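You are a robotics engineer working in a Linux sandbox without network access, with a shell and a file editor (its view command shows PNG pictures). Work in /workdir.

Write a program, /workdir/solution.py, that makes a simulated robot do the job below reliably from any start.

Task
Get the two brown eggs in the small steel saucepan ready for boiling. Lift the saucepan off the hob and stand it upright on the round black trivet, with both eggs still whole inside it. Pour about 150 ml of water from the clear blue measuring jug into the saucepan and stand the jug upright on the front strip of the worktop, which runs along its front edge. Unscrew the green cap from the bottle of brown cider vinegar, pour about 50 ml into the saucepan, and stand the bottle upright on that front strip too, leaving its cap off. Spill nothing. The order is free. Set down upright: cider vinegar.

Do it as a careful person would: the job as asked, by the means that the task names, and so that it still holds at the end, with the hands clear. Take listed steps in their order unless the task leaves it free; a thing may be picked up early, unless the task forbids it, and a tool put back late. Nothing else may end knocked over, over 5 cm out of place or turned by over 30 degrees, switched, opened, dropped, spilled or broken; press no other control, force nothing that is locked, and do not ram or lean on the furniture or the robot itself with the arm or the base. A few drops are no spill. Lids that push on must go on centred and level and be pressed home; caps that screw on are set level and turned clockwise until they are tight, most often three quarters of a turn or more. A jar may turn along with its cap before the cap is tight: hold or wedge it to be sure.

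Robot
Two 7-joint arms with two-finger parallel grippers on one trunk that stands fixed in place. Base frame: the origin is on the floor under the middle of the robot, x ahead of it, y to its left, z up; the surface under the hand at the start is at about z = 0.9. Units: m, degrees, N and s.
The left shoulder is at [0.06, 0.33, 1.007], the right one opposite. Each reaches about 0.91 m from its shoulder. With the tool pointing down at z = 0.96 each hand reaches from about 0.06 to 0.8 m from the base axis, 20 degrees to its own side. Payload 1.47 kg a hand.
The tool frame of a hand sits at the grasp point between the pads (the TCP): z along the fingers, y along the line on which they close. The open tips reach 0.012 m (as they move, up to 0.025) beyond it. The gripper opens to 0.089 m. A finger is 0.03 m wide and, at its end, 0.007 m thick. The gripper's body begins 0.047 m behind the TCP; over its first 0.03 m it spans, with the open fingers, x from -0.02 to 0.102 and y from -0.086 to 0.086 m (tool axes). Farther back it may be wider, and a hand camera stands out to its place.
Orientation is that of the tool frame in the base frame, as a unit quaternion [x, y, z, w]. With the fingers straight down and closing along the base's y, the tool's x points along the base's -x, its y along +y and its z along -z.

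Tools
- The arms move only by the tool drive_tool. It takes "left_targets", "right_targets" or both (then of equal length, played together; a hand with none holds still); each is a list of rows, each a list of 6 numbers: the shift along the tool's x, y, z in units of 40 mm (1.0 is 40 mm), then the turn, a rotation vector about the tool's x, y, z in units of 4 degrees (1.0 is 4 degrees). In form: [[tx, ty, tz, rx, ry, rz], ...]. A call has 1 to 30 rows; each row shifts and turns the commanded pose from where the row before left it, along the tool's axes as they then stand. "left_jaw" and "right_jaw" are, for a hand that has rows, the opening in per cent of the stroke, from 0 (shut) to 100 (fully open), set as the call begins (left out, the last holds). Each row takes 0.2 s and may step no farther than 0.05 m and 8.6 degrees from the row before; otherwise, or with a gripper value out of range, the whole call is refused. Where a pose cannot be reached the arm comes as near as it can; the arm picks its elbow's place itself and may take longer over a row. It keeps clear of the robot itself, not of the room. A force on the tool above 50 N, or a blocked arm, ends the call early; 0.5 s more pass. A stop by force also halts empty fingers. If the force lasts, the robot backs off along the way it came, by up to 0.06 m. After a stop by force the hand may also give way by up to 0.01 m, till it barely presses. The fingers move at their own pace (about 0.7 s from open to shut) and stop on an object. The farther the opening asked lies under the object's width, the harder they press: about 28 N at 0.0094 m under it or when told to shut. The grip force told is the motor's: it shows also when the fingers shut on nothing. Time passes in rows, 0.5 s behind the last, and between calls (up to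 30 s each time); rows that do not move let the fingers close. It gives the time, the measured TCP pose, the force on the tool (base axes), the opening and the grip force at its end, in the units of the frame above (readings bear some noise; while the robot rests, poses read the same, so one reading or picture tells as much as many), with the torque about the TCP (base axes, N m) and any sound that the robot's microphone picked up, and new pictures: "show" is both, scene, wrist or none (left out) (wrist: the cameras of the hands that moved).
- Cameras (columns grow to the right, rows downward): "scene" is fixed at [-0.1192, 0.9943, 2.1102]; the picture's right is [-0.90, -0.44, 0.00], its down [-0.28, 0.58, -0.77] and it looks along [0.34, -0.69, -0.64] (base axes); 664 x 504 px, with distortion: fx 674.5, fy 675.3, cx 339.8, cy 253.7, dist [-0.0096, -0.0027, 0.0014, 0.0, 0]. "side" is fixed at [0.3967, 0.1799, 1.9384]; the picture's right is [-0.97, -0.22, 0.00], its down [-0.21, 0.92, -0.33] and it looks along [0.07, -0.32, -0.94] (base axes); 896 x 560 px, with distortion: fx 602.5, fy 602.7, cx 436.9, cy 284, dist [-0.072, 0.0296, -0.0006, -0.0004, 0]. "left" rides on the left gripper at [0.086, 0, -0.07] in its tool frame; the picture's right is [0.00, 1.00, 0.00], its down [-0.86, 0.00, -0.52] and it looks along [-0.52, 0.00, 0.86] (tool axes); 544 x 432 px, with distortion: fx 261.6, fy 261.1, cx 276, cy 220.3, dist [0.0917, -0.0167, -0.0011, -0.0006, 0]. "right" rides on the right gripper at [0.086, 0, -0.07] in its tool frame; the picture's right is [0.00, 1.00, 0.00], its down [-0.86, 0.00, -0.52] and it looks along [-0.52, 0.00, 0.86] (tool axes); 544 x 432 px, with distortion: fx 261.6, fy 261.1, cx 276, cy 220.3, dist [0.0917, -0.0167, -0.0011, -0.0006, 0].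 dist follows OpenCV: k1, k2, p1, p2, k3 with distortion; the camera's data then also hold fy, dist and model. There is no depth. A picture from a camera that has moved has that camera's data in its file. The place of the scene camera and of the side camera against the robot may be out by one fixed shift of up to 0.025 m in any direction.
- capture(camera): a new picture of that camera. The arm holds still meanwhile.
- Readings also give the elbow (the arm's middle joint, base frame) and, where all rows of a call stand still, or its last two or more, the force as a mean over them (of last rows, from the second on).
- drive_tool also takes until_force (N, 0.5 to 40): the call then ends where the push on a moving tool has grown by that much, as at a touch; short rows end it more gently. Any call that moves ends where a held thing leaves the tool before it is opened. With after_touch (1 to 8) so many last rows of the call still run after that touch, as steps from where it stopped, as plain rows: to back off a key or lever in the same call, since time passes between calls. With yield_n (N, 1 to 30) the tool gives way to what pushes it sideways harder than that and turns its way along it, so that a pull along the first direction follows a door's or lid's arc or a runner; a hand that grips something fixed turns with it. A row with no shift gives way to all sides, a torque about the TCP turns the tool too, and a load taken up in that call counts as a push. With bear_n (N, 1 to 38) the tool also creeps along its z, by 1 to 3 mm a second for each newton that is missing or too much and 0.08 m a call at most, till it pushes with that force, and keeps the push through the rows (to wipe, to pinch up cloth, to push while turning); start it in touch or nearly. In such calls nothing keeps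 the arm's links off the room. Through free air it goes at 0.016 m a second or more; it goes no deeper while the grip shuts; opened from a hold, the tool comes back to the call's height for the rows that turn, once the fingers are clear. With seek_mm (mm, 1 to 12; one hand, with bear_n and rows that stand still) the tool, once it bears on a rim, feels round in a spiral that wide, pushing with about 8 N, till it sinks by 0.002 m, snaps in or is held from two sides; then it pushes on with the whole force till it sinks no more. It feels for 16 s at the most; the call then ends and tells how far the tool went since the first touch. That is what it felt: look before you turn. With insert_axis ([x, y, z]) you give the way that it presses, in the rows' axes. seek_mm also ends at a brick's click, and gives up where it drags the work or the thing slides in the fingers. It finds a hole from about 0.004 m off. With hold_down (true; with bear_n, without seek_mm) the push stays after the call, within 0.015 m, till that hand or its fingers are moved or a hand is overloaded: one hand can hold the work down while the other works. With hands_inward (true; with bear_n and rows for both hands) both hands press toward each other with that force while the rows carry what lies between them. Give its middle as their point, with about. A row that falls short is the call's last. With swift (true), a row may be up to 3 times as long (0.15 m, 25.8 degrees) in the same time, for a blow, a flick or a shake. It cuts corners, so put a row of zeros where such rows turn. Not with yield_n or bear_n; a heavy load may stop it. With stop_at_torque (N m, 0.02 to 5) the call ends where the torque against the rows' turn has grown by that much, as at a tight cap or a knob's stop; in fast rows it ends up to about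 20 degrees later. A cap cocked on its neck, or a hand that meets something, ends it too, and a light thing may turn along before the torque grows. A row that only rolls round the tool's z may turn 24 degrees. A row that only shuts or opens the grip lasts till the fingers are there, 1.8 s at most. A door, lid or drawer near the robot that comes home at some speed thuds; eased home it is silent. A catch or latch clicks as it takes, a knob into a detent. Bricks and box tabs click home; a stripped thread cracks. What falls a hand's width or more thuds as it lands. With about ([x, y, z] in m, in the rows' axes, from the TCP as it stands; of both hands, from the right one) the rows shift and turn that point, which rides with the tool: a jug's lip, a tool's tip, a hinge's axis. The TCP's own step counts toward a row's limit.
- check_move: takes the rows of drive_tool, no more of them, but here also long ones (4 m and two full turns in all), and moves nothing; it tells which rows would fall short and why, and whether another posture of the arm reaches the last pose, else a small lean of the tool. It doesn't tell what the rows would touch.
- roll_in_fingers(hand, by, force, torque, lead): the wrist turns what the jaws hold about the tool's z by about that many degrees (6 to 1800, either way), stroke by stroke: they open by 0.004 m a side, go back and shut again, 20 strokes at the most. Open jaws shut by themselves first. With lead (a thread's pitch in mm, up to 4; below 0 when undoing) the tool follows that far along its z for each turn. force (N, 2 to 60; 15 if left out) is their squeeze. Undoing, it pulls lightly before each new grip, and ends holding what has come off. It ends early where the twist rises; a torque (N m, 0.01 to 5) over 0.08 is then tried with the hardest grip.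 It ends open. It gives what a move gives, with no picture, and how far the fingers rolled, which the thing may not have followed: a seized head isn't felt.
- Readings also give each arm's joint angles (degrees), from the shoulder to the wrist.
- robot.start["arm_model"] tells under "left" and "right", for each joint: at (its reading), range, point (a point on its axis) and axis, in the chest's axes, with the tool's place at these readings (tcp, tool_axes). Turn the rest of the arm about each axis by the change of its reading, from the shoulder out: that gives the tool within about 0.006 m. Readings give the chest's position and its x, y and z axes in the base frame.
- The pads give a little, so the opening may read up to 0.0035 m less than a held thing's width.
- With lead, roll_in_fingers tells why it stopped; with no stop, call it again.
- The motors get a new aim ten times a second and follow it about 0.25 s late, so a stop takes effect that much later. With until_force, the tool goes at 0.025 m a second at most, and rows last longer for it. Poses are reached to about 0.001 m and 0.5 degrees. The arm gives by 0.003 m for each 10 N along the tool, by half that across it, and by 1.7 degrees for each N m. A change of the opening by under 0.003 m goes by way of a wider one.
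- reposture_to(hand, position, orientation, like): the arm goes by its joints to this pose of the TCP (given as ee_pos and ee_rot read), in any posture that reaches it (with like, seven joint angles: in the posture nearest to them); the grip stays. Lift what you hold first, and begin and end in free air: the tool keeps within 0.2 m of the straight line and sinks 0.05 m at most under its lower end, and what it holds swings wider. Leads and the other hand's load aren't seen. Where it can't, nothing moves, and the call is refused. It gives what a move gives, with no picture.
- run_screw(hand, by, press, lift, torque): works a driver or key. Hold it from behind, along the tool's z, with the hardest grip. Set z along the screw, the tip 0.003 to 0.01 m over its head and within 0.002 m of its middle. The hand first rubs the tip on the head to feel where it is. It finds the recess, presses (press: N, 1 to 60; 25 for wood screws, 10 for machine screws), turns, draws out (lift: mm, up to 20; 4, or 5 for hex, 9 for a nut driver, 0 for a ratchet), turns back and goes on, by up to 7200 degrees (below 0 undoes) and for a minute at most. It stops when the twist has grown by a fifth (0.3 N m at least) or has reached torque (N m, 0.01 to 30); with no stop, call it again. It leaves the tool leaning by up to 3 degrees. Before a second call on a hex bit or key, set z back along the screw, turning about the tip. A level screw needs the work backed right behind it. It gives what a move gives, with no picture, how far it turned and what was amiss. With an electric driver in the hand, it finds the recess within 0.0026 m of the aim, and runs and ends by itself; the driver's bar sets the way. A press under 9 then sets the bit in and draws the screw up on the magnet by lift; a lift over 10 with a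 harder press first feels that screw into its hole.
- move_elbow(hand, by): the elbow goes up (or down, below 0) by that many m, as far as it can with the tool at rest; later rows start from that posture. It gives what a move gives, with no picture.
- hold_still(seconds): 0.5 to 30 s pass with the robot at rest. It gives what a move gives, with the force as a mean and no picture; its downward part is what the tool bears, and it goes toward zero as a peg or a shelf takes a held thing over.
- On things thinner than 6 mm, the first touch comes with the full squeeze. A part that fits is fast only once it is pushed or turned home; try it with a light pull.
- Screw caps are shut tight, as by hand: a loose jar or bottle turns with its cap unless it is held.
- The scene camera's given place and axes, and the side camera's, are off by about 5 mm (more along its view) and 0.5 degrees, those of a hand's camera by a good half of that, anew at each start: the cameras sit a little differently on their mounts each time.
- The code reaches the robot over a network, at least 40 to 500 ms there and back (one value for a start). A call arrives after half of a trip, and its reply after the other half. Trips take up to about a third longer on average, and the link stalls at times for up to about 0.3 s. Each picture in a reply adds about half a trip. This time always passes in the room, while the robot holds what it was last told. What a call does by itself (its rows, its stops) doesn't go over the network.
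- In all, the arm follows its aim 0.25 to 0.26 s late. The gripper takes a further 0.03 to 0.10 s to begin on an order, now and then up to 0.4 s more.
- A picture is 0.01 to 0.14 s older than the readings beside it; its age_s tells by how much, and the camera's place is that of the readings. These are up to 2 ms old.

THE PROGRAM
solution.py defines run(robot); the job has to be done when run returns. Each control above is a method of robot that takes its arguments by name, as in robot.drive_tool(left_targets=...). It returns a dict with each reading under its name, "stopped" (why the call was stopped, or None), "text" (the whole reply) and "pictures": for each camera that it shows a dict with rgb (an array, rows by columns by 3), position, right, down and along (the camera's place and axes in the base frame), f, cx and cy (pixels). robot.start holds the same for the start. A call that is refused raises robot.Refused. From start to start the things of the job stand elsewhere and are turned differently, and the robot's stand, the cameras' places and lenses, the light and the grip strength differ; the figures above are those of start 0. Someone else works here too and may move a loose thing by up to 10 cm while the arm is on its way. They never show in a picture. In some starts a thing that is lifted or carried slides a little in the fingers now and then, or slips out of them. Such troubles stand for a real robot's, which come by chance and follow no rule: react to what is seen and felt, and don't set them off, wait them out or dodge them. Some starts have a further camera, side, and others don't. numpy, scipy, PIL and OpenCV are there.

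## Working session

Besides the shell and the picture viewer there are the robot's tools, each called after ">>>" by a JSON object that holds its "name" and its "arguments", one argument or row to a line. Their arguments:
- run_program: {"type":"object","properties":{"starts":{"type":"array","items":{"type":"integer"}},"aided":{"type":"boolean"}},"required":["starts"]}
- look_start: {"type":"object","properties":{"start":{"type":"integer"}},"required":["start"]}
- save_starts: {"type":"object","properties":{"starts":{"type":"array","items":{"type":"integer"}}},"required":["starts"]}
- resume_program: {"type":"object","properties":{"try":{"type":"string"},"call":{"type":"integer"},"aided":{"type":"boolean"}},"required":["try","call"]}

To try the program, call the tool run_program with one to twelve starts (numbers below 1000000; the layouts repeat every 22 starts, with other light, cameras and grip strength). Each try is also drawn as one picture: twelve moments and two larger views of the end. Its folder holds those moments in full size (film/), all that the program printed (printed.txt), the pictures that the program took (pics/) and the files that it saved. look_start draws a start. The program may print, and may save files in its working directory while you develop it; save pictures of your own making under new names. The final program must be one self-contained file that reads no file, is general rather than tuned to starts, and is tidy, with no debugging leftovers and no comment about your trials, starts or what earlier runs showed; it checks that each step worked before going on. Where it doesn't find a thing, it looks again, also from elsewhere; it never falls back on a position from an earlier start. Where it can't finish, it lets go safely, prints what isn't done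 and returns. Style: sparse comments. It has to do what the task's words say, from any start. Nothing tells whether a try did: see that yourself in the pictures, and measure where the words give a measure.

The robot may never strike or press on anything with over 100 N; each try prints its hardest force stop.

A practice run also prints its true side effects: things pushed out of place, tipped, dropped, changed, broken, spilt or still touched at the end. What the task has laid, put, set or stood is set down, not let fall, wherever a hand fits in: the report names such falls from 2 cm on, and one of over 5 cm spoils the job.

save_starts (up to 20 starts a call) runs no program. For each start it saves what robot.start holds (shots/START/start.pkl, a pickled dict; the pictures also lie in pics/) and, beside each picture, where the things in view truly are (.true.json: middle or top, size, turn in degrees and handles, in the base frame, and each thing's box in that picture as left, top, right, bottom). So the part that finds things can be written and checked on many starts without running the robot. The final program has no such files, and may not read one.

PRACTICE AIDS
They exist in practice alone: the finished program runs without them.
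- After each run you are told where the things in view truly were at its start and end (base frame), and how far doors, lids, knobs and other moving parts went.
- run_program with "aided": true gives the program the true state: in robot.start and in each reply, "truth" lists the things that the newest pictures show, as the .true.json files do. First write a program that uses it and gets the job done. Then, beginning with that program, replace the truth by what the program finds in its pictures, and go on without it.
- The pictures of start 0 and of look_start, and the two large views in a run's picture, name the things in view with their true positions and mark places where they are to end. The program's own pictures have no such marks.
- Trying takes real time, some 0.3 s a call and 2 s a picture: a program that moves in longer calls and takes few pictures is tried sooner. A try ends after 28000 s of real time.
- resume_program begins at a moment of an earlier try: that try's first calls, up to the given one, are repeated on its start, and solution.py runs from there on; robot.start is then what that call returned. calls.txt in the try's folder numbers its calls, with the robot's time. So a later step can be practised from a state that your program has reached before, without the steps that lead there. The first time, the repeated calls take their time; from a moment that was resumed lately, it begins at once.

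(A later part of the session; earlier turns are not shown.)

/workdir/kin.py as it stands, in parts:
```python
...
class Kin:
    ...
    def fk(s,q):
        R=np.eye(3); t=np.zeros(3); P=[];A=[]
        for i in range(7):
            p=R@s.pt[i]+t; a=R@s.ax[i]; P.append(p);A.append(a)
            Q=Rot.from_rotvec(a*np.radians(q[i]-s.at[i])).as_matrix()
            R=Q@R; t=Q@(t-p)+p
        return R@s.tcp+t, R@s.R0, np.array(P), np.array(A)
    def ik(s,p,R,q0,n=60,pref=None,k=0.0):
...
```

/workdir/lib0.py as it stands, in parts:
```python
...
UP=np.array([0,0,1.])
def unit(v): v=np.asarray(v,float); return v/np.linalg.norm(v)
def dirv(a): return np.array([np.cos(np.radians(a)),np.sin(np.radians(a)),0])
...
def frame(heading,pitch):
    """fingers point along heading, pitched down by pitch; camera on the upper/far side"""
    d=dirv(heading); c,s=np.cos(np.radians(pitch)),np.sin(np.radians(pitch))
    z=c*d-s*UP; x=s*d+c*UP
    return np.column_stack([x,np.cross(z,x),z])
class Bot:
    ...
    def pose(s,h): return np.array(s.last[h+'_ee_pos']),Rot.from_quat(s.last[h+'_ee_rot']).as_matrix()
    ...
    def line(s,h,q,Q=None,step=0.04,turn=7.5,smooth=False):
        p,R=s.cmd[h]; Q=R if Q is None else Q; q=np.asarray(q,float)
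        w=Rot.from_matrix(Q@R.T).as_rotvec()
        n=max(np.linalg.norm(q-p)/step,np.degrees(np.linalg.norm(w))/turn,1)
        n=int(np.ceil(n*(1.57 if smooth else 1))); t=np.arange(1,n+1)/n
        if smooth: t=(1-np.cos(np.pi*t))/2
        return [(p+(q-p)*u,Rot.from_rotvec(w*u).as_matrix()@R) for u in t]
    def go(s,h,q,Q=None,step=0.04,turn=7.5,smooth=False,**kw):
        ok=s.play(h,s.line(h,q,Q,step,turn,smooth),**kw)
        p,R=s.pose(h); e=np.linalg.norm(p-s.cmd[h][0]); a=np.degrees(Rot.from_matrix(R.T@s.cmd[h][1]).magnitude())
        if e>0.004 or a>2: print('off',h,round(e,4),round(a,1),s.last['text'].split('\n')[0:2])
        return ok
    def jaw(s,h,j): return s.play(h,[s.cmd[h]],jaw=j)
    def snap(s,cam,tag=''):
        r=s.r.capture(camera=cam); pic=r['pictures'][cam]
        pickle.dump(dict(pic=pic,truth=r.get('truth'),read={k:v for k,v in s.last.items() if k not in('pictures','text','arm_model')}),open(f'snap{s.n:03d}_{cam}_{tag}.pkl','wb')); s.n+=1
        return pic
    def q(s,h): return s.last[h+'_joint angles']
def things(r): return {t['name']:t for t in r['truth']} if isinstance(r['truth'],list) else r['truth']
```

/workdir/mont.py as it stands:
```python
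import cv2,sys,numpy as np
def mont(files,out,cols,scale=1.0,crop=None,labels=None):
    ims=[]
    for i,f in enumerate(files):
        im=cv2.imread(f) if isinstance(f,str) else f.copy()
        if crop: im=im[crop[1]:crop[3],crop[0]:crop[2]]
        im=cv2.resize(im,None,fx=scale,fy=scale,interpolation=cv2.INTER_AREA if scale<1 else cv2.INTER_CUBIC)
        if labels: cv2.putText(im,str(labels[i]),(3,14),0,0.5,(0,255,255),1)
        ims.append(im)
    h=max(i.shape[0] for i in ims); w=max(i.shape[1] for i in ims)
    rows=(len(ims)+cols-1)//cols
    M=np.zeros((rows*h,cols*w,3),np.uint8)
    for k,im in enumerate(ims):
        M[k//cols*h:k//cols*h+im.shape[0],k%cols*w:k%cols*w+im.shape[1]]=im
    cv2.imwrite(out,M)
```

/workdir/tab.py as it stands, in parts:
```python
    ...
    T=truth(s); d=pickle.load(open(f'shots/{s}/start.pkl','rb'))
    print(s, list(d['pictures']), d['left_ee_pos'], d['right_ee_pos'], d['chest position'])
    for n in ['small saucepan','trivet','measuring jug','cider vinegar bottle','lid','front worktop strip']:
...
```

View /workdir/v/a.png

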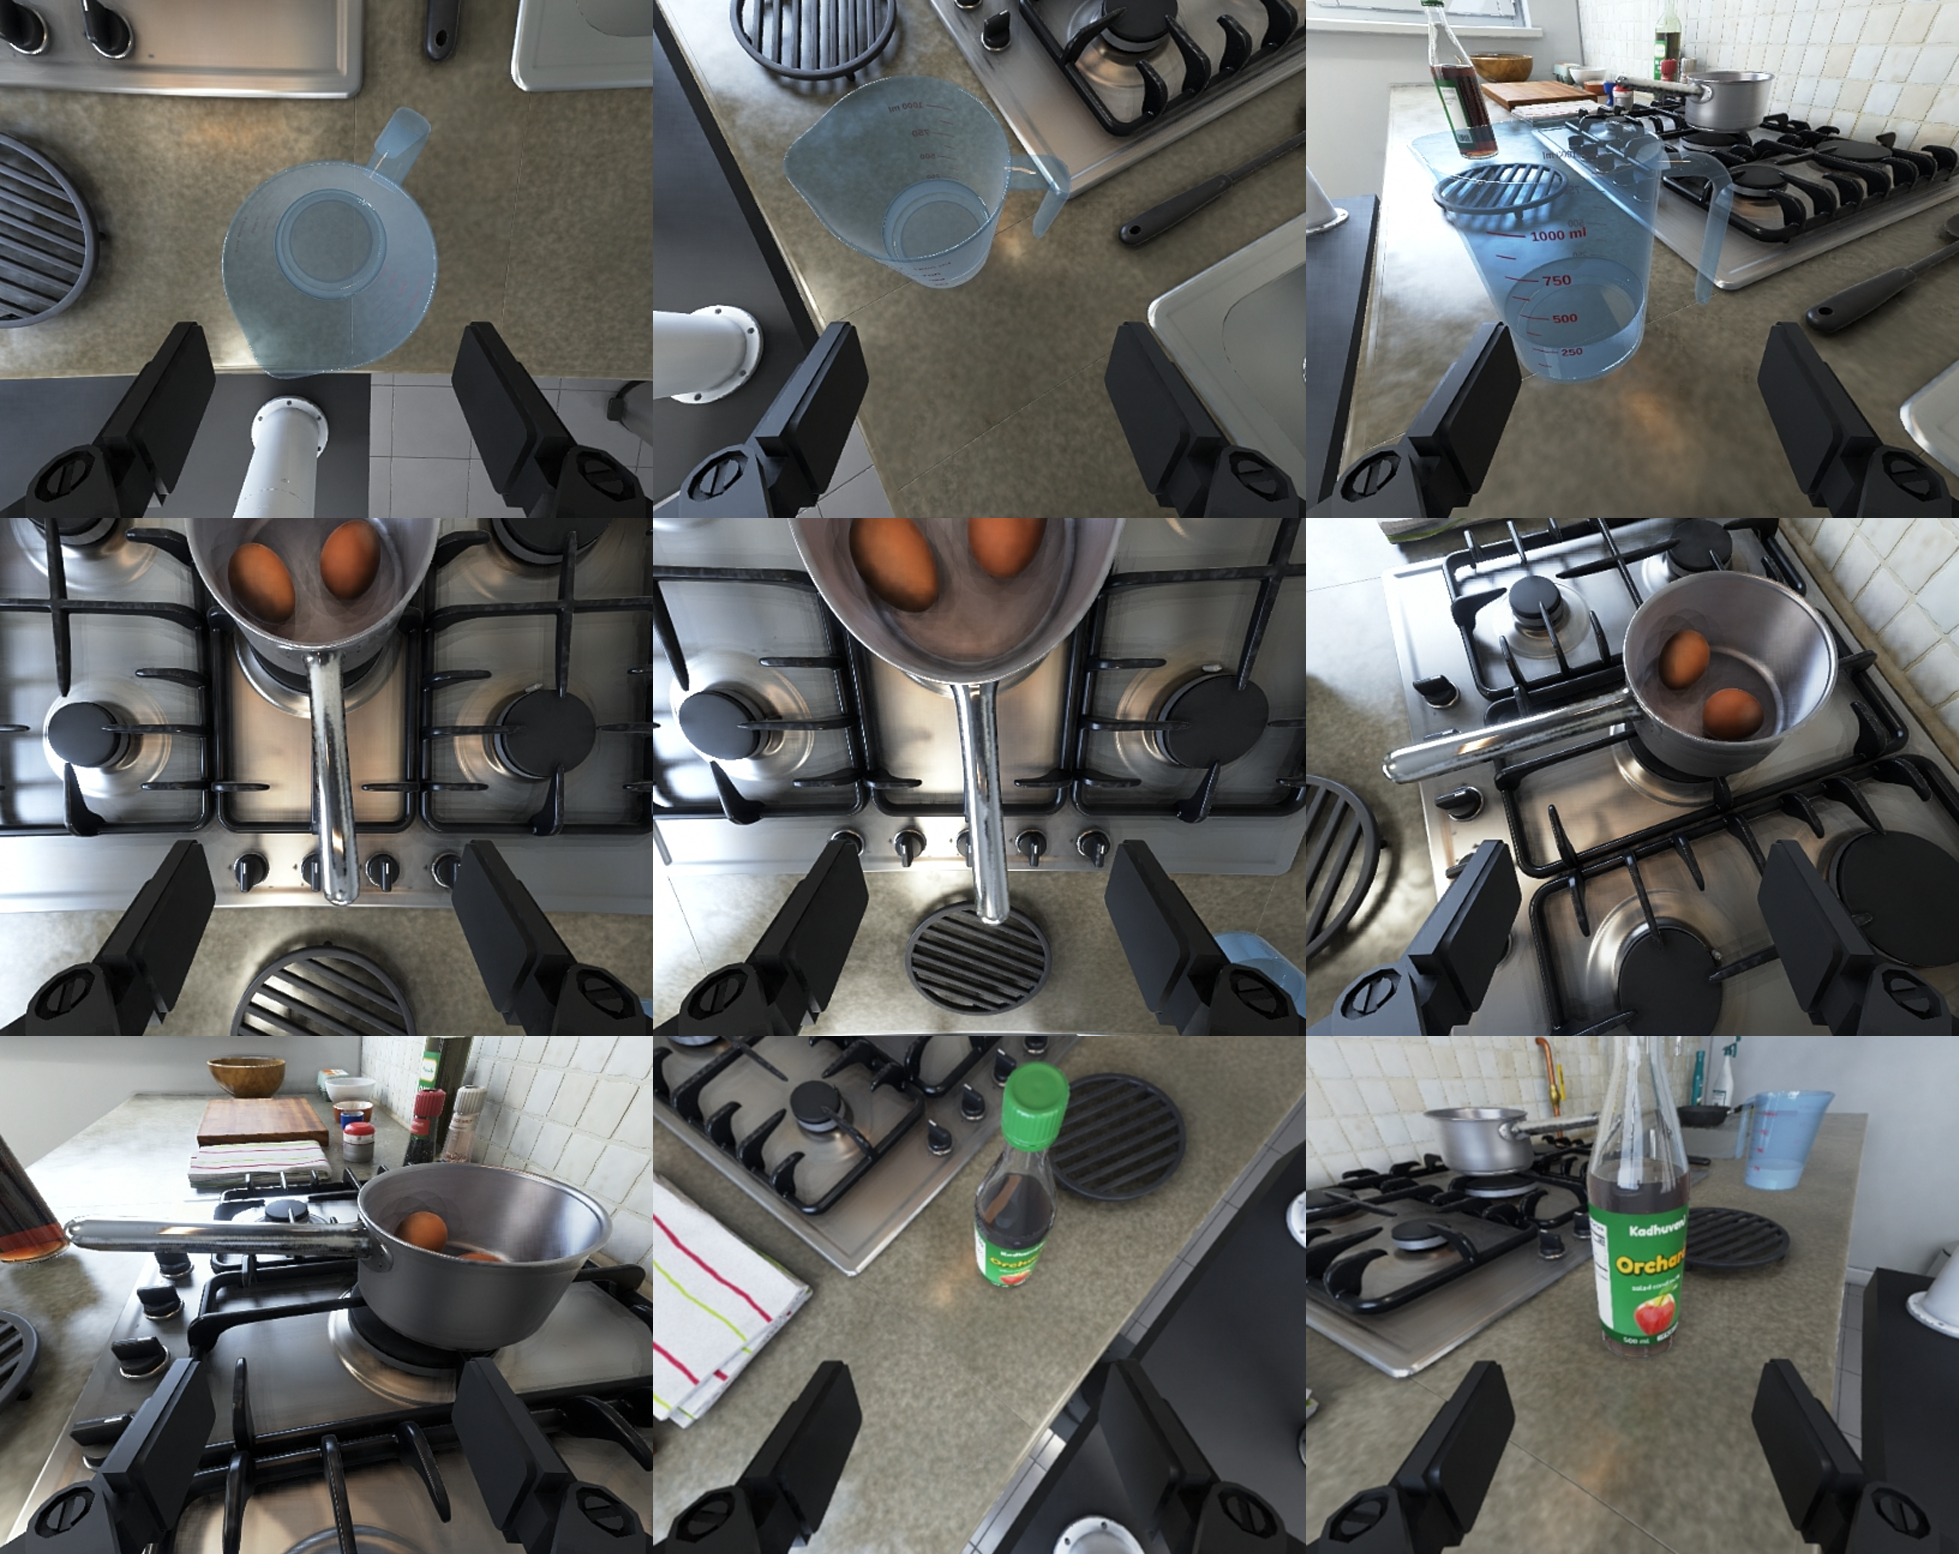

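```bash
cd /workdir; cat > vis.py <<'E'
import numpy as np, cv2, pickle, glob
from lib0 import *
def proj(pic,P):
    P=np.asarray(P,float); d=P-pic['position']
    z=d@pic['along']; x=d@pic['right']/z; y=d@pic['down']/z
    k1,k2,p1,p2,k3=pic['dist']; r=x*x+y*y; g=1+r*(k1+r*(k2+r*k3))
    return np.stack([pic['cx']+pic['f']*(x*g+2*p1*x*y+p2*(r+2*x*x)),pic['cy']+pic['fy']*(y*g+p1*(r+2*y*y)+2*p2*x*y)],-1)
def ray(pic,uv):
    K=np.array([[pic['f'],0,pic['cx']],[0,pic['fy'],pic['cy']],[0,0,1]])
    n=cv2.undistortPointsIter(np.asarray(uv,float).reshape(-1,1,2),K,np.array(pic['dist'],float),None,None,(3,30,1e-9)).reshape(-1,2)
    return n[:,:1]*pic['right']+n[:,1:]*pic['down']+pic['along']
def onplane(pic,uv,p,n):
    d=ray(pic,uv); return pic['position']+d*(((np.asarray(p)-pic['position'])@n)/(d@n))[:,None]
def rect(pic,o,ex,ey,xr,yr,res):
    xs=np.arange(xr[0],xr[1],res); ys=np.arange(yr[1],yr[0],-res)
    P=np.asarray(o)+xs[None,:,None]*np.asarray(ex)+ys[:,None,None]*np.asarray(ey)
    uv=proj(pic,P).astype(np.float32)
    return cv2.remap(pic['rgb'][...,::-1].copy(),uv[...,0],uv[...,1],cv2.INTER_CUBIC)
def grid(im,xr,yr,res,step=0.01):
    im=im.copy(); ov=im.copy()
    for k in range(int(np.ceil(xr[0]/step)),int(xr[1]/step)+1):
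        u=int(round((k*step-xr[0])/res)); cv2.line(ov,(u,0),(u,im.shape[0]),(0,255,255) if k%5==0 else (255,255,255),1)
        if k%2==0: cv2.putText(im,str(k),(u+1,10),0,0.35,(0,0,255),1);cv2.putText(ov,str(k),(u+1,10),0,0.35,(0,0,255),1)
    for k in range(int(np.ceil(yr[0]/step)),int(yr[1]/step)+1):
        v=int(round((yr[1]-k*step)/res)); cv2.line(ov,(0,v),(im.shape[1],v),(0,255,255) if k%5==0 else (255,255,255),1)
        if k%2==0: cv2.putText(im,str(k),(0,v-1),0,0.35,(0,0,255),1);cv2.putText(ov,str(k),(0,v-1),0,0.35,(0,0,255),1)
    return cv2.addWeighted(im,0.72,ov,0.28,0)
def snaps(run): return [pickle.load(open(f,'rb')) for f in sorted(glob.glob(f'runs/{run}*/snap*.pkl'))]
def gr(pic,o,ex,ey,xr,yr,res): return grid(rect(pic,o,ex,ey,xr,yr,res),xr,yr,res)
E
python3 -c "
from vis import *
from mont import mont
S=[s['pic'] for s in snaps('003')]
c=np.array([0.411,-0.405,0.9]); d=dirv(-29); n=np.cross(UP,d)
a=gr(S[3],c,d,UP,(-0.11,0.11),(-0.02,0.17),0.00033)
a2=gr(S[2],c,d,UP,(-0.11,0.11),(-0.02,0.17),0.00033)
b=gr(S[1],c+[0,0,.145],d,n,(-0.11,0.11),(-0.095,0.095),0.00033)
c=np.array([0.739,-0.094,0.95]); d=dirv(-175.5+180); n=np.cross(UP,d)
e=gr(S[7],c,d,UP,(-0.17,0.17),(-0.05,0.14),0.0005)
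f=gr(S[4],c+[0,0,.075],d,n,(-0.17,0.17),(-0.095,0.095),0.0005)
g=gr(S[5],c+[0,0,.075],d,n,(-0.17,0.17),(-0.095,0.095),0.0005)
mont([a,a2,b,e,f,g],'v/a.png',3)
"
```

```text
(no output)
```

View /workdir/v/a.png

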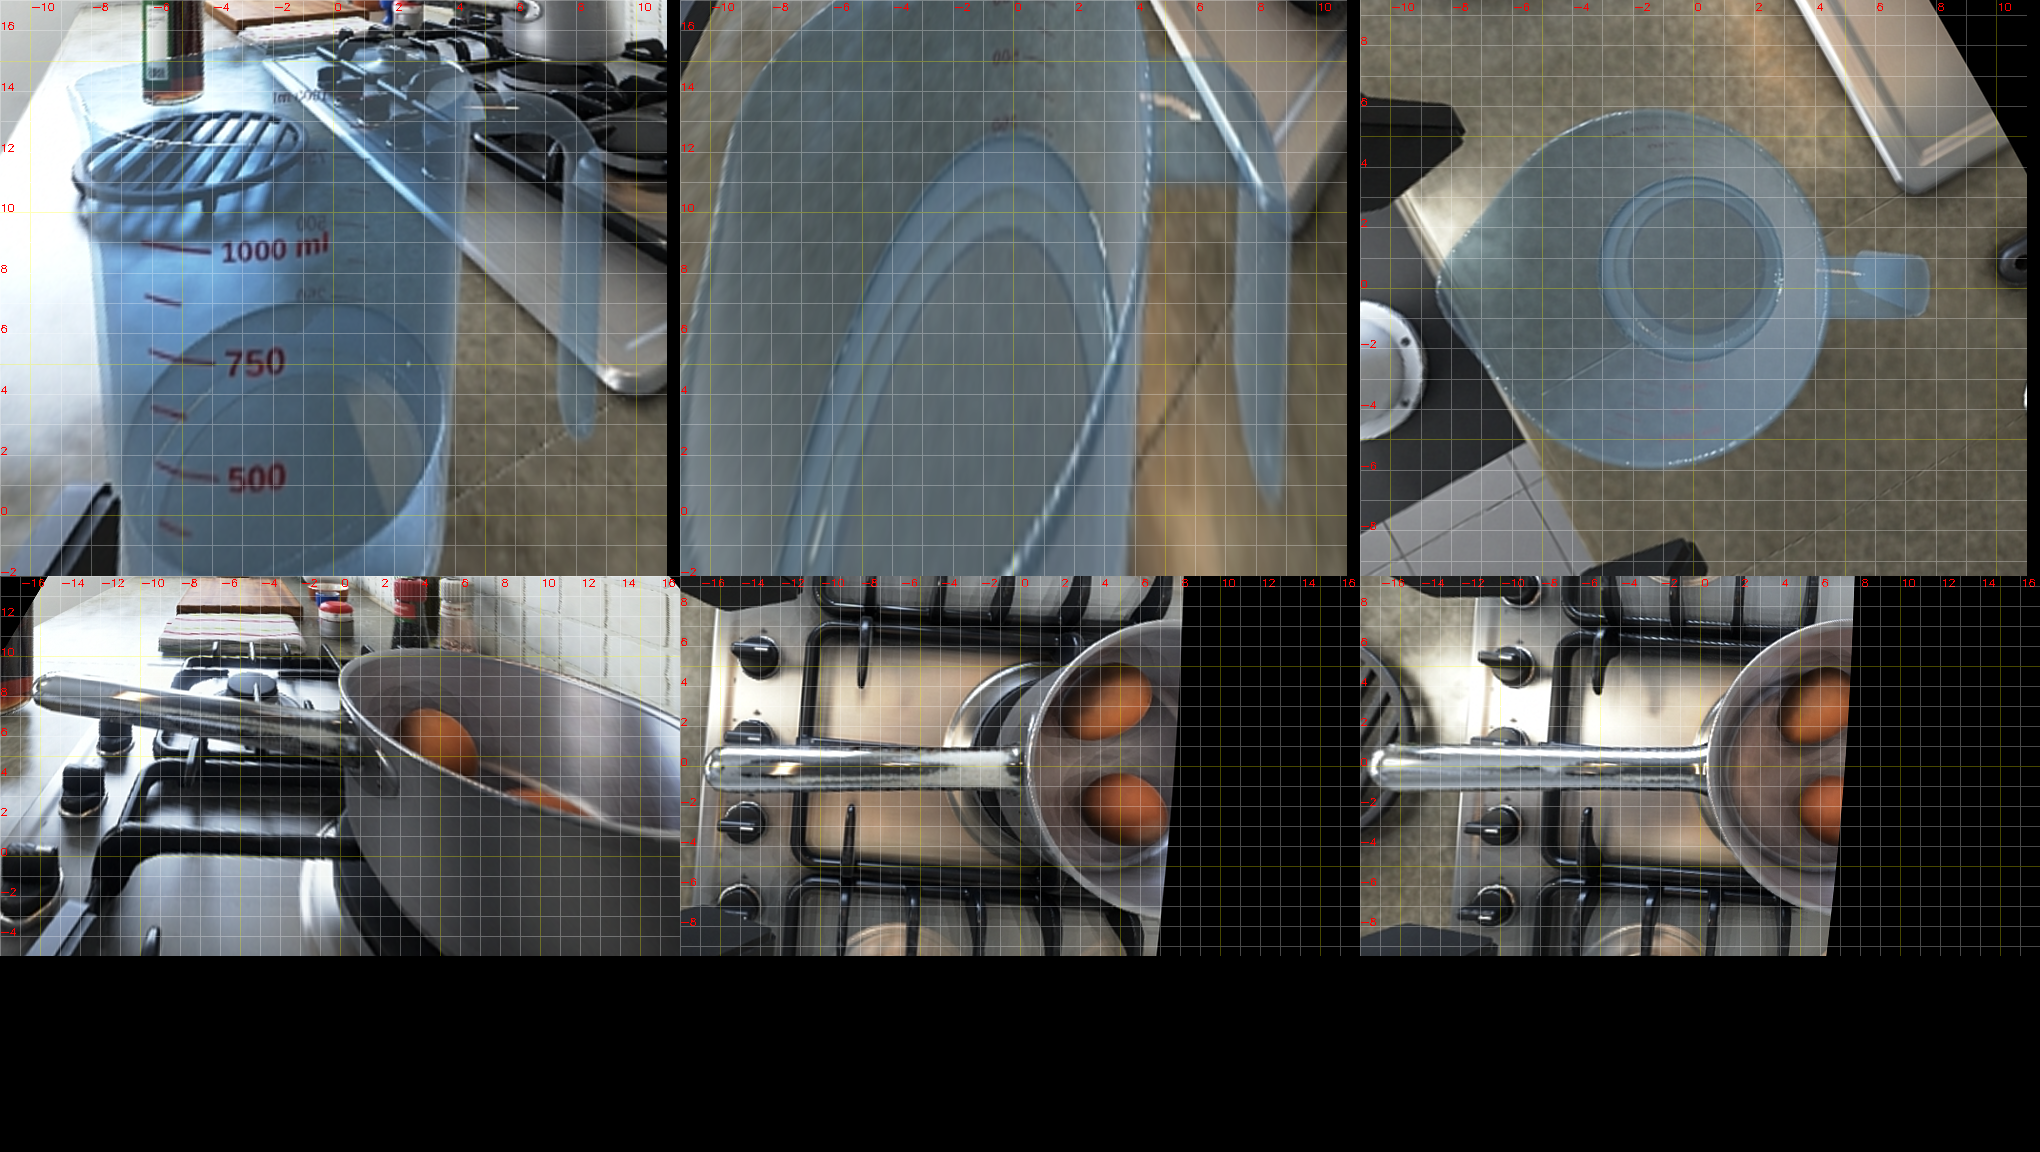

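```bash
cd /workdir
cat > exp.py <<'E'
def rep(b,h,name,tag,sec=2):
    r=b.r.hold_still(seconds=sec); b.last=r; t=things(r).get(name,{})
    print(tag,'t',r['time'],'F',r[h+'_mean force'],'T',r[h+'_ft_torque'],'w',r[h+'_grip_width'],r[h+'_finger_force'],'|',t.get('centre'),t.get('yaw'),t.get('tilt'),'| err',b.pose(h)[0]-b.cmd[h][0],np.degrees(Rot.from_matrix(b.cmd[h][1].T@b.pose(h)[1]).as_rotvec()).round(2),b.q(h))
def run(robot):
    import time
    b=Bot(robot); T=things(robot.start); h='right'
    b.go(h,[0.35,-0.25,1.25],frame(90,90)); b.go(h,[0.35,-0.25,1.25],frame(0,90))
    t=T['small saucepan']; d=dirv(t['yaw']); c=np.array(t['centre'])*[1,1,0]-0.078*d+[0,0,0.95]; hd=t['yaw']+180
    for pitch,r in ((75,0.105),(35,0.118)):
        R=frame(hd,pitch); g=c+r*d+UP*(0.06+0.15*(r-0.078))
        b.go(h,g-0.07*R[:,2],R,jaw=55); b.go(h,g,step=0.02); rep(b,h,'small saucepan','open')
        b.jaw(h,0); rep(b,h,'small saucepan','shut')
        b.go(h,g+0.03*UP,step=0.005); rep(b,h,'small saucepan','lift'); rep(b,h,'small saucepan','lift',5)
        b.snap('side'); rep(b,h,'small saucepan','lift'); b.snap(h)
        b.go(h,g+0.0*UP,step=0.005); rep(b,h,'small saucepan','down'); b.jaw(h,55); b.go(h,g-0.07*R[:,2]); rep(b,h,'small saucepan','free')
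        t=things(b.last)['small saucepan']
    b.go(h,[0.5,-0.35,1.2],frame(60,70))
    t=T['measuring jug']; d=dirv(t['yaw']); c=np.array(t['centre'])*[1,1,0]-0.0145*d+[0,0,0.9]; hd=t['yaw']+180
    R=frame(hd,90); g=c+0.095*d+UP*0.11
    b.go(h,g+0.1*UP,R,jaw=55); b.go(h,g,step=0.02); rep(b,h,'measuring jug','open'); b.snap(h)
    b.jaw(h,0); rep(b,h,'measuring jug','shut')
    b.go(h,g+0.03*UP,step=0.005); rep(b,h,'measuring jug','lift'); rep(b,h,'measuring jug','lift',5);b.snap('side'); rep(b,h,'measuring jug','lift')
    print(b.last['text'])
    b.go(h,g,step=0.005); b.jaw(h,55); b.go(h,g+0.1*UP); rep(b,h,'measuring jug','free')
E
cat lib0.py exp.py > solution.py
```

```text
(no output)
```

>>> {"name": "run_program", "arguments": {
  "starts": [0],
  "aided": true
}}

```text
start 0: the program ran to its end; ended at 128 s after 50 calls; force stops 0; side effects: none; picture: runs/004_start0/film.png
truly, at the start (base frame, m): small saucepan middle [0.739, -0.094, 0.996], turned -175.0 degrees; trivet middle [0.405, -0.092, 0.909], turned 65.0 degrees; measuring jug middle [0.411, -0.405, 0.972], turned -29.0 degrees; front worktop strip top [0.385, -0.05, 0.9], turned -90.0 degrees; cider vinegar bottle middle [0.402, 0.121, 1.016], turned -124.0 degrees; lid middle [0.402, 0.121, 1.127], turned -124.0 degrees; back right burner knob middle [0.569, -0.217, 0.916], turned to 0.0 degrees (shut 0.0, open 150.0); front right burner knob middle [0.569, -0.151, 0.916], turned to 0.0 degrees (shut 0.0, open 150.0); middle burner knob middle [0.569, -0.085, 0.916], turned to 0.0 degrees (shut 0.0, open 150.0); front left burner knob middle [0.569, -0.019, 0.916], turned to 0.0 degrees (shut 0.0, open 150.0)
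truly, at the end (base frame, m): small saucepan middle [0.766, -0.092, 0.996], turned -175.0 degrees; trivet middle [0.405, -0.092, 0.909], turned 65.0 degrees; measuring jug middle [0.41, -0.404, 0.972], turned -29.0 degrees; front worktop strip top [0.385, -0.05, 0.9], turned -90.0 degrees; cider vinegar bottle middle [0.402, 0.121, 1.016], turned -124.0 degrees; lid middle [0.402, 0.121, 1.127], turned -124.0 degrees; slotted spoon middle [0.72, -0.49, 0.912], turned 0.0 degrees; back right burner knob middle [0.569, -0.217, 0.916], turned to 0.0 degrees (shut 0.0, open 150.0); medium burner cap middle [0.7, -0.291, 0.935], turned -90.0 degrees; medium burner crown middle [0.7, -0.29, 0.926], turned -90.0 degrees; front right burner knob middle [0.569, -0.151, 0.916], turned to 0.0 degrees (shut 0.0, open 150.0); right pan support middle [0.807, -0.293, 0.927], turned -90.0 degrees; middle burner knob middle [0.569, -0.085, 0.916], turned to 0.0 degrees (shut 0.0, open 150.0); top wide unit pan drawer middle [0.586, -0.185, 0.775], slid to 0.0 (shut 0.0, open 0.66)
truly, parts that move: back right burner knob turns from 0 (shut) to 150 (open) degrees: 0 at the start, 0 to 0 on the way, 0 at the end; front right burner knob turns from 0 (shut) to 150 (open) degrees: 0 at the start, 0 to 0 on the way, 0 at the end; middle burner knob turns from 0 (shut) to 150 (open) degrees: 0 at the start, 0 to 0 on the way, 0 at the end; front left burner knob turns from 0 (shut) to 150 (open) degrees: 0 at the start, 0 to 0 on the way, 0 at the end; back left burner knob turns from 0 (shut) to 150 (open) degrees: 0 at the start, 0 to 0 on the way, 0 at the end; top wide unit pan drawer slides from 0 (shut) to 660 (open) mm: 0 at the start, 0 to 0 on the way, 0 at the end
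0.0001] [ 0.05 -0.07  0.12] [35.0, 14.0, -18.6, 108.5, -58.5, 8.4, 68.9]
down t 80.5 F [-0.16, -0.08, -5.95] T [-0.06, 0.71, -0.02] w 0.0236 28.2 | [0.762, -0.092, 0.994] -175.0 4 | err [-0.0002  0.0001 -0.0009] [-0.   -0.01  0.22] [37.7, 17.2, -22.8, 108.2, -68.0, 5.3, 79.6]
free t 87.0 F [0.08, 0.04, 0.16] T [0.02, 0.02, 0.02] w 0.0484 0.1 | [0.766, -0.092, 0.996] -175.0 0 | err [-0.0003  0.0011  0.0005] [-0.   -0.01  0.22] [39.9, 3.3, -20.6, 118.4, -67.7, 11.9, 76.7]
open t 98.8 F [0.17, 0.05, 0.02] T [0.03, 0.01, -0.01] w 0.0484 0.1 | [0.411, -0.405, 0.972] -29.0 0 | err [ 0.001   0.0004 -0.0007] [-0.14 -0.08  0.07] [79.5, -49.1, -69.4, 114.8, -45.1, 87.9, -129.6]
shut t 103.9 F [0.64, -0.04, 0.03] T [-0.03, 0.02, 0.04] w 0.0218 28.5 | [0.411, -0.405, 0.972] -29.0 0 | err [ 0.0011  0.0004 -0.0006] [-0.14 -0.08  0.07] [79.5, -49.1, -69.4, 114.8, -45.1, 87.9, -129.6]
lift t 110.0 F [0.51, 0.16, -1.95] T [0.0, -0.12, -0.05] w 0.0218 27.8 | [0.416, -0.408, 0.985] -29.0 13 | err [ 0.0005 -0.001   0.    ] [-0.08  0.14  0.18] [79.9, -47.4, -67.5, 110.3, -42.7, 91.7, -131.0]
lift t 115.9 F [0.31, 0.11, -1.62] T [-0.05, -0.1, -0.03] w 0.0218 27.6 | [0.416, -0.408, 0.985] -29.0 13 | err [ 0.0004 -0.001   0.    ] [-0.08  0.14  0.18] [79.9, -47.3, -67.5, 110.3, -42.6, 91.7, -131.0]
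lift t 119.4 F [0.35, 0.0, -1.58] T [0.0, -0.02, -0.03] w 0.0218 27.4 | [0.416, -0.408, 0.985] -29.0 13 | err [ 0.0004 -0.001   0.    ] [-0.16  0.28  0.18] [80.0, -47.3, -67.6, 110.2, -42.6, 91.8, -131.0]
time: 119.4
left_ee_pos: [0.2973, 0.1195, 1.2903]
left_ee_rot: [0.0, 1.0, 0.0, 0.0]
left_wrist_force: [-1.0, 0.5, -0.6]
left_mean force: [0.01, 0.06, 0.05]
left_ft_torque: [-0.01, -0.02, 0.03]
left_grip_width: 0.0887
left_finger_force: 0.1
left_joint angles: [42.0, -14.3, -0.3, 75.4, -0.1, 118.9, -138.3]
left_elbow: [0.046, 0.3454, 1.3038]
right_ee_pos: [0.4818, -0.445, 1.04]
right_ee_rot: [0.252, 0.968, 0.002, -0.002]
right_wrist_force: [0.7, 0.5, -1.4]
right_mean force: [0.35, 0.0, -1.58]
right_ft_torque: [0.0, -0.02, -0.03]
right_grip_width: 0.0218
right_finger_force: 27.4
right_joint angles: [80.0, -47.3, -67.6, 110.2, -42.6, 91.8, -131.0]
right_elbow: [0.0724, -0.5359, 1.2193]
chest position: [0.0001, -0.0001, 1.0068]
chest axes: [[1.0, 0.0, 0.0], [0.0, 1.0, 0.0], [0.0, 0.0, 1.0]]
free t 127.5 F [-0.06, 0.06, 0.02] T [-0.01, -0.01, 0.01] w 0.0483 0.0 | [0.41, -0.404, 0.972] -29.0 0 | err [ 0.0001  0.0005 -0.0016] [-0.03 -0.11  0.07] [82.0, -42.8, -64.6, 99.3, -38.5, 99.7, -133.6]
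```

```bash
cd /workdir; R=$(ls -d runs/* | tail -1); echo $R; head -20 $R/printed.txt
```

```text
runs/004_start0
open t 16.0 F [0.12, -0.08, 0.02] T [0.03, 0.01, -0.01] w 0.0488 0.1 | [0.739, -0.094, 0.996] -175.0 0 | err [ 0.0008  0.0019 -0.0003] [ 0.02 -0.05  0.15] [27.1, 34.5, -9.5, 66.3, 1.7, 65.1, 14.6]
shut t 20.9 F [0.05, -1.4, 0.24] T [0.02, -0.01, -0.09] w 0.0238 28.5 | [0.738, -0.092, 0.996] -176.0 0 | err [ 0.0007  0.0021 -0.0003] [-0.11 -0.06  0.25] [27.2, 34.5, -9.5, 66.4, 1.6, 65.0, 14.8]
lift t 26.1 F [-0.2, -0.28, -3.01] T [-0.04, 0.08, -0.07] w 0.0238 28.1 | [0.735, -0.093, 1.025] -175.0 12 | err [-0.0002  0.0015  0.0005] [-0.09 -0.17  0.13] [26.7, 35.1, -9.4, 60.2, 1.7, 70.7, 14.5]
lift t 32.0 F [-0.25, -0.43, -2.96] T [-0.03, 0.05, -0.04] w 0.0238 28.1 | [0.735, -0.093, 1.025] -175.0 12 | err [-0.0002  0.0016  0.0005] [-0.09 -0.17  0.13] [26.7, 35.1, -9.4, 60.2, 1.7, 70.7, 14.5]
lift t 35.5 F [-0.2, -0.36, -3.13] T [-0.03, 0.05, -0.05] w 0.0238 27.9 | [0.735, -0.093, 1.025] -175.0 12 | err [-0.0002  0.0016  0.0005] [-0.09 -0.17  0.13] [26.7, 35.1, -9.4, 60.2, 1.7, 70.7, 14.5]
down t 41.4 F [-1.1, -0.19, -0.98] T [0.16, -0.06, 0.01] w 0.0235 27.9 | [0.738, -0.093, 0.998] -175.0 1 | err [0.0001 0.001  0.0014] [0.14 0.08 0.04] [26.9, 34.0, -9.2, 66.8, 1.7, 64.9, 14.5]
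free t 47.9 F [-0.01, -0.13, -0.03] T [-0.01, 0.0, -0.02] w 0.0495 0.0 | [0.738, -0.093, 0.996] -175.0 0 | err [ 0.      0.0001 -0.0007] [0.14 0.08 0.04] [27.1, 31.1, -9.1, 60.6, 1.1, 74.0, 14.8]
open t 54.8 F [-1.65, -0.69, 1.46] T [-0.03, 0.14, 0.04] w 0.0495 0.1 | [0.762, -0.091, 0.993] -175.0 4 | err [-0.0009  0.0007 -0.0011] [ 0.06 -0.18 -0.13] [37.8, 17.2, -22.9, 108.3, -67.7, 5.3, 79.2]
shut t 59.2 F [-1.95, 1.82, 1.34] T [0.0, 0.1, 0.12] w 0.0236 27.9 | [0.762, -0.091, 0.993] -175.0 4 | err [-0.0008  0.0011 -0.0011] [ 0.11 -0.17  0.02] [37.6, 17.2, -22.7, 108.3, -67.2, 5.3, 78.7]
lift t 65.2 F [-0.19, 0.06, -6.17] T [-0.01, 0.75, -0.03] w 0.0236 28.0 | [0.762, -0.092, 1.025] -175.0 4 | err [-0.0007 -0.0001 -0.0001] [ 0.05 -0.07  0.12] [35.0, 14.0, -18.6, 108.5, -58.5, 8.4, 68.9]
lift t 71.2 F [0.15, -0.07, -6.05] T [-0.07, 0.74, -0.02] w 0.0236 27.2 | [0.762, -0.092, 1.025] -175.0 4 | err [-0.0007 -0.0001 -0.0001] [ 0.05 -0.07  0.12] [35.0, 14.0, -18.6, 108.5, -58.5, 8.4, 68.9]
lift t 74.7 F [0.17, 0.07, -5.94] T [-0.05, 0.75, 0.0] w 0.0236 27.5 | [0.762, -0.092, 1.025] -175.0 4 | err [-0.0007 -0.0001 -0.0001] [ 0.05 -0.07  0.12] [35.0, 14.0, -18.6, 108.5, -58.5, 8.4, 68.9]
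down t 80.5 F [-0.16, -0.08, -5.95] T [-0.06, 0.71, -0.02] w 0.0236 28.2 | [0.762, -0.092, 0.994] -175.0 4 | err [-0.0002  0.0001 -0.0009] [-0.   -0.01  0.22] [37.7, 17.2, -22.8, 108.2, -68.0, 5.3, 79.6]
free t 87.0 F [0.08, 0.04, 0.16] T [0.02, 0.02, 0.02] w 0.0484 0.1 | [0.766, -0.092, 0.996] -175.0 0 | err [-0.0003  0.0011  0.0005] [-0.   -0.01  0.22] [39.9, 3.3, -20.6, 118.4, -67.7, 11.9, 76.7]
open t 98.8 F [0.17, 0.05, 0.02] T [0.03, 0.01, -0.01] w 0.0484 0.1 | [0.411, -0.405, 0.972] -29.0 0 | err [ 0.001   0.0004 -0.0007] [-0.14 -0.08  0.07] [79.5, -49.1, -69.4, 114.8, -45.1, 87.9, -129.6]
shut t 103.9 F [0.64, -0.04, 0.03] T [-0.03, 0.02, 0.04] w 0.0218 28.5 | [0.411, -0.405, 0.972] -29.0 0 | err [ 0.0011  0.0004 -0.0006] [-0.14 -0.08  0.07] [79.5, -49.1, -69.4, 114.8, -45.1, 87.9, -129.6]
lift t 110.0 F [0.51, 0.16, -1.95] T [0.0, -0.12, -0.05] w 0.0218 27.8 | [0.416, -0.408, 0.985] -29.0 13 | err [ 0.0005 -0.001   0.    ] [-0.08  0.14  0.18] [79.9, -47.4, -67.5, 110.3, -42.7, 91.7, -131.0]
lift t 115.9 F [0.31, 0.11, -1.62] T [-0.05, -0.1, -0.03] w 0.0218 27.6 | [0.416, -0.408, 0.985] -29.0 13 | err [ 0.0004 -0.001   0.    ] [-0.08  0.14  0.18] [79.9, -47.3, -67.5, 110.3, -42.6, 91.7, -131.0]
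lift t 119.4 F [0.35, 0.0, -1.58] T [0.0, -0.02, -0.03] w 0.0218 27.4 | [0.416, -0.408, 0.985] -29.0 13 | err [ 0.0004 -0.001   0.    ] [-0.16  0.28  0.18] [80.0, -47.3, -67.6, 110.2, -42.6, 91.8, -131.0]
time: 119.4
```

```bash
cd /workdir; python3 -c "
from vis import *
from mont import mont
S=[s['pic'] for s in snaps('003')]
c=np.array([0.402,0.121,0.9]); d=dirv(-60-90)
a=gr(S[9],c,d,UP,(-0.06,0.06),(-0.02,0.25),0.00033)
b=gr(S[8],c,dirv(-50-90),UP,(-0.06,0.06),(-0.02,0.25),0.00033)
P=[pickle.load(open(f'shots/{s}/start.pkl','rb'))['pictures']['scene'] for s in (1,)]
v=c-P[0]['position']; 
c1=np.array([0.454,0.18,0.9]); v=c1-P[0]['position']; e=gr(P[0],c1,unit(np.cross(v,UP)),UP,(-0.06,0.06),(-0.02,0.25),0.00033)
im=cv2.imread('runs/004_start0/film.png'); print(im.shape)
F=sorted(glob.glob('runs/004_start0/pics/*side.png')); print(F)
f=cv2.resize(cv2.imread(F[2])[130:430,150:600],None,fx=2,fy=2,interpolation=cv2.INTER_CUBIC)
M=np.zeros((a.shape[0],a.shape[1]*3+900,3),np.uint8); M[:,:a.shape[1]*3]=np.hstack([a,b,e]); M[:600,a.shape[1]*3:]=f
cv2.imwrite('v/a.png',M)
"
```

```text
(1000, 1280, 3)
['runs/004_start0/pics/000_side.png', 'runs/004_start0/pics/015_side.png', 'runs/004_start0/pics/037_side.png', 'runs/004_start0/pics/061_side.png']
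```

View /workdir/v/a.png

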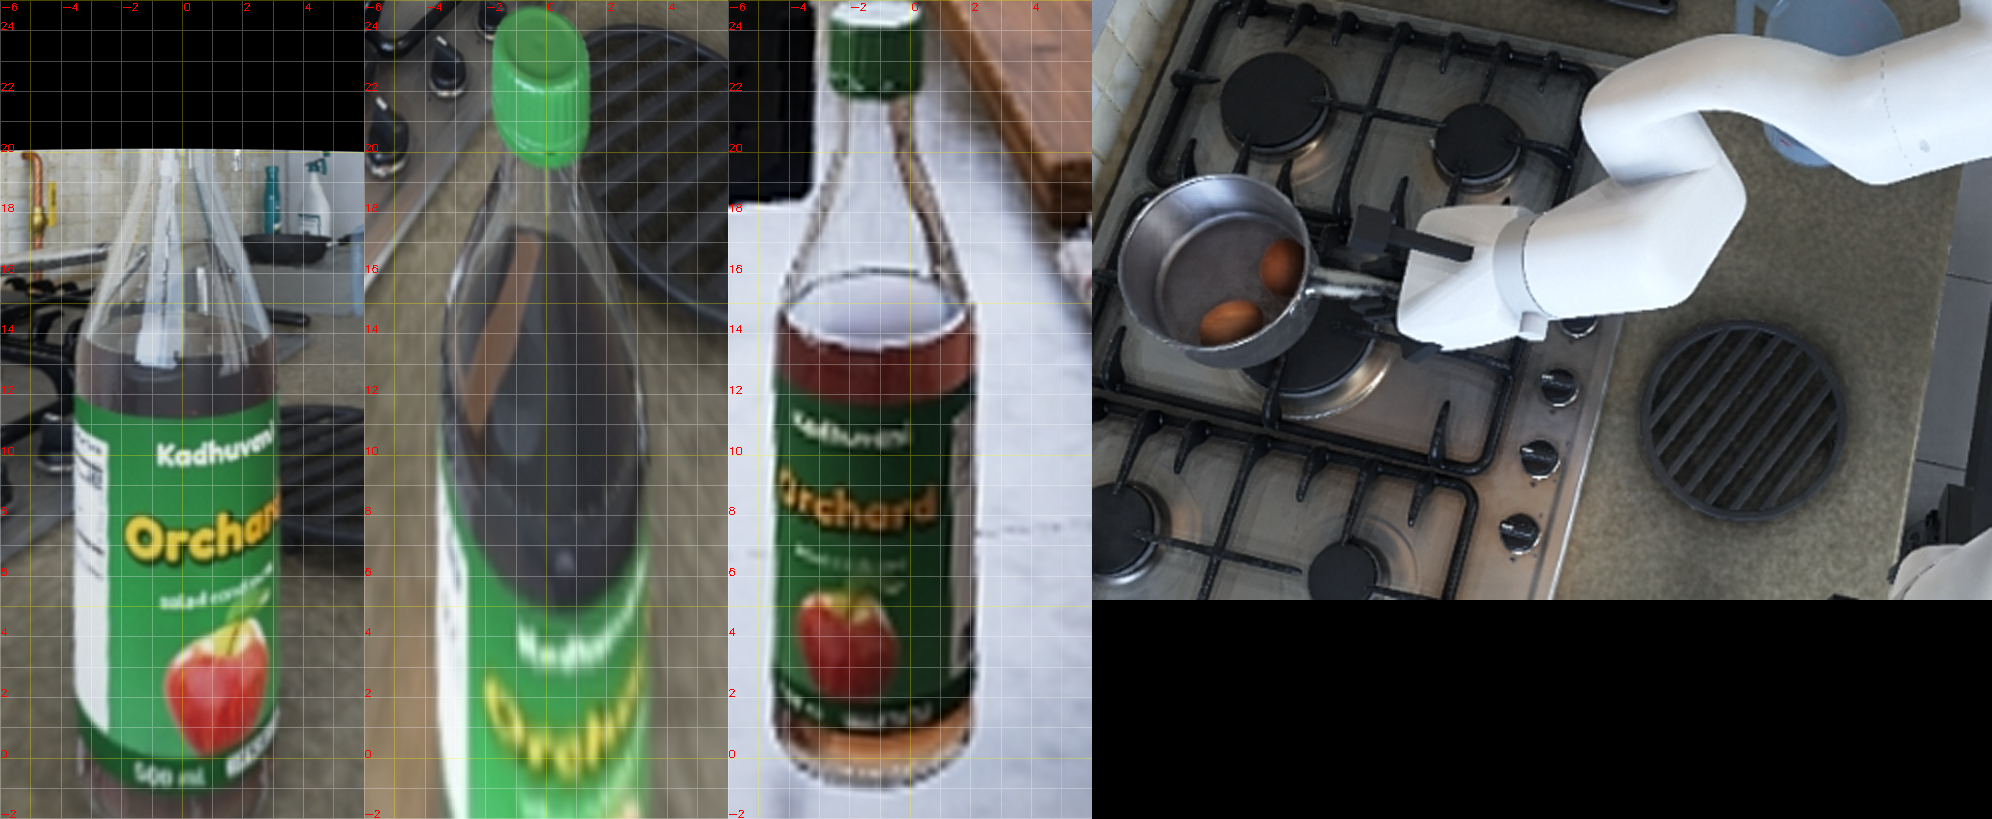

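```bash
cd /workdir; cat > t1.py <<'E'
from kin import *; from lib0 import *
d=pickle.load(open('shots/0/start.pkl','rb'))
class F: start=d
b=Bot(F); h='right'; K=Kin(d['arm_model'][h])
W=[([0.35,-0.25,1.25],frame(90,90)),([0.35,-0.25,1.25],frame(0,90)),([0.38,-0.40,1.12],frame(0,70)),([0.38,-0.52,1.10],frame(60,45)),([0.38,-0.52,1.00],frame(60,5)),([0.38,-0.52,1.15],frame(60,45)),([0.62,-0.10,1.12],frame(0,60)),([0.68,-0.10,1.12],frame(0,80)),([0.70,-0.22,1.10],frame(70,40)),([0.70,-0.22,1.02],frame(80,10)),([0.60,-0.25,1.15],frame(60,50))]
obs=[[49.2, -25.2, -20.5, 90.6, -9.4, 112.7, -63.3],[27.0, -22.8, -7.3, 90.6, -3.2, 112.1, 19.2],[22.5, -50.7, -22.8, 134.5, -19.5, 73.9, 6.5],[48.1, -73.7, -60.5, 118.1, -20.4, 85.1, -60.9],[40.2, -98.8, -86.8, 129.7, -12.4, 71.5, -79.9],[48.8, -66.8, -58.0, 110.6, -14.2, 88.4, -61.5],[44.4, 5.2, -19.5, 96.5, -13.2, 52.1, 31.1],[27.7, 42.2, -17.0, 34.0, 8.7, 95.2, 17.5],[1.0, 21.7, -7.8, 81.0, 54.7, 72.3, -91.6],[-12.0, 35.6, 0.4, 85.7, 80.2, 86.1, -121.0],[-0.9, -2.3, -3.8, 101.1, 39.0, 67.1, -75.8]]
q=np.array(d[h+'_joint angles'])
for (p,R),o in zip(W,obs):
    for x,Q in b.line(h,p,R): q,e=K.ik(x,Q,q)
    b.cmd[h]=(np.array(p),R); print(q.round(1),o, K.fk(q)[2][3].round(2),K.fk(o)[2][3].round(2)); q=np.array(o)
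E
python3 t1.py
```

```text
[ 49.3 -25.2 -20.5  90.6  -9.3 112.9 -63.1] [49.2, -25.2, -20.5, 90.6, -9.4, 112.7, -63.3] [ 0.02 -0.4   1.29] [ 0.02 -0.4   1.29]
[ 29.1 -23.   -8.5  90.8  -3.6 112.   19.8] [27.0, -22.8, -7.3, 90.6, -3.2, 112.1, 19.2] [ 0.01 -0.37  1.3 ] [ 0.   -0.37  1.3 ]
[ 20.5 -50.  -21.7 134.6 -18.3  73.3   5.4] [22.5, -50.7, -22.8, 134.5, -19.5, 73.9, 6.5] [-0.11 -0.42  1.23] [-0.11 -0.42  1.23]
[ 48.3 -73.7 -60.6 117.9 -20.6  85.2 -60.7] [48.1, -73.7, -60.5, 118.1, -20.4, 85.1, -60.9] [-0.09 -0.57  1.11] [-0.09 -0.56  1.11]
[  40.6 -103.6  -85.5  129.4  -16.9   73.   -75.8] [40.2, -98.8, -86.8, 129.7, -12.4, 71.5, -79.9] [-0.12 -0.56  0.94] [-0.13 -0.56  0.97]
[ 48.8 -66.8 -57.9 110.6 -14.3  88.5 -61.6] [48.8, -66.8, -58.0, 110.6, -14.2, 88.4, -61.5] [-0.08 -0.55  1.15] [-0.08 -0.55  1.15]
[ 45.4   4.5 -20.   97.5 -14.1  51.7  31.9] [44.4, 5.2, -19.5, 96.5, -13.2, 52.1, 31.1] [ 0.12 -0.29  1.3 ] [ 0.13 -0.29  1.29]
[ 28.5  42.  -18.7  34.7   9.8  94.9  17.1] [27.7, 42.2, -17.0, 34.0, 8.7, 95.2, 17.5] [ 0.27 -0.23  1.19] [ 0.27 -0.23  1.19]
[ -0.4  21.2  -5.7  81.8  53.9  71.1 -91.3] [1.0, 21.7, -7.8, 81.0, 54.7, 72.3, -91.6] [ 0.21 -0.34  1.26] [ 0.22 -0.33  1.26]
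[ -11.6   35.7   -0.2   85.7   80.6   86.3 -121.3] [-12.0, 35.6, 0.4, 85.7, 80.2, 86.1, -121.0] [ 0.27 -0.37  1.21] [ 0.27 -0.37  1.21]
[  0.3  -2.3  -4.9 100.9  38.9  67.2 -75.7] [-0.9, -2.3, -3.8, 101.1, 39.0, 67.1, -75.8] [ 0.1  -0.33  1.3 ] [ 0.1  -0.33  1.3 ]
```

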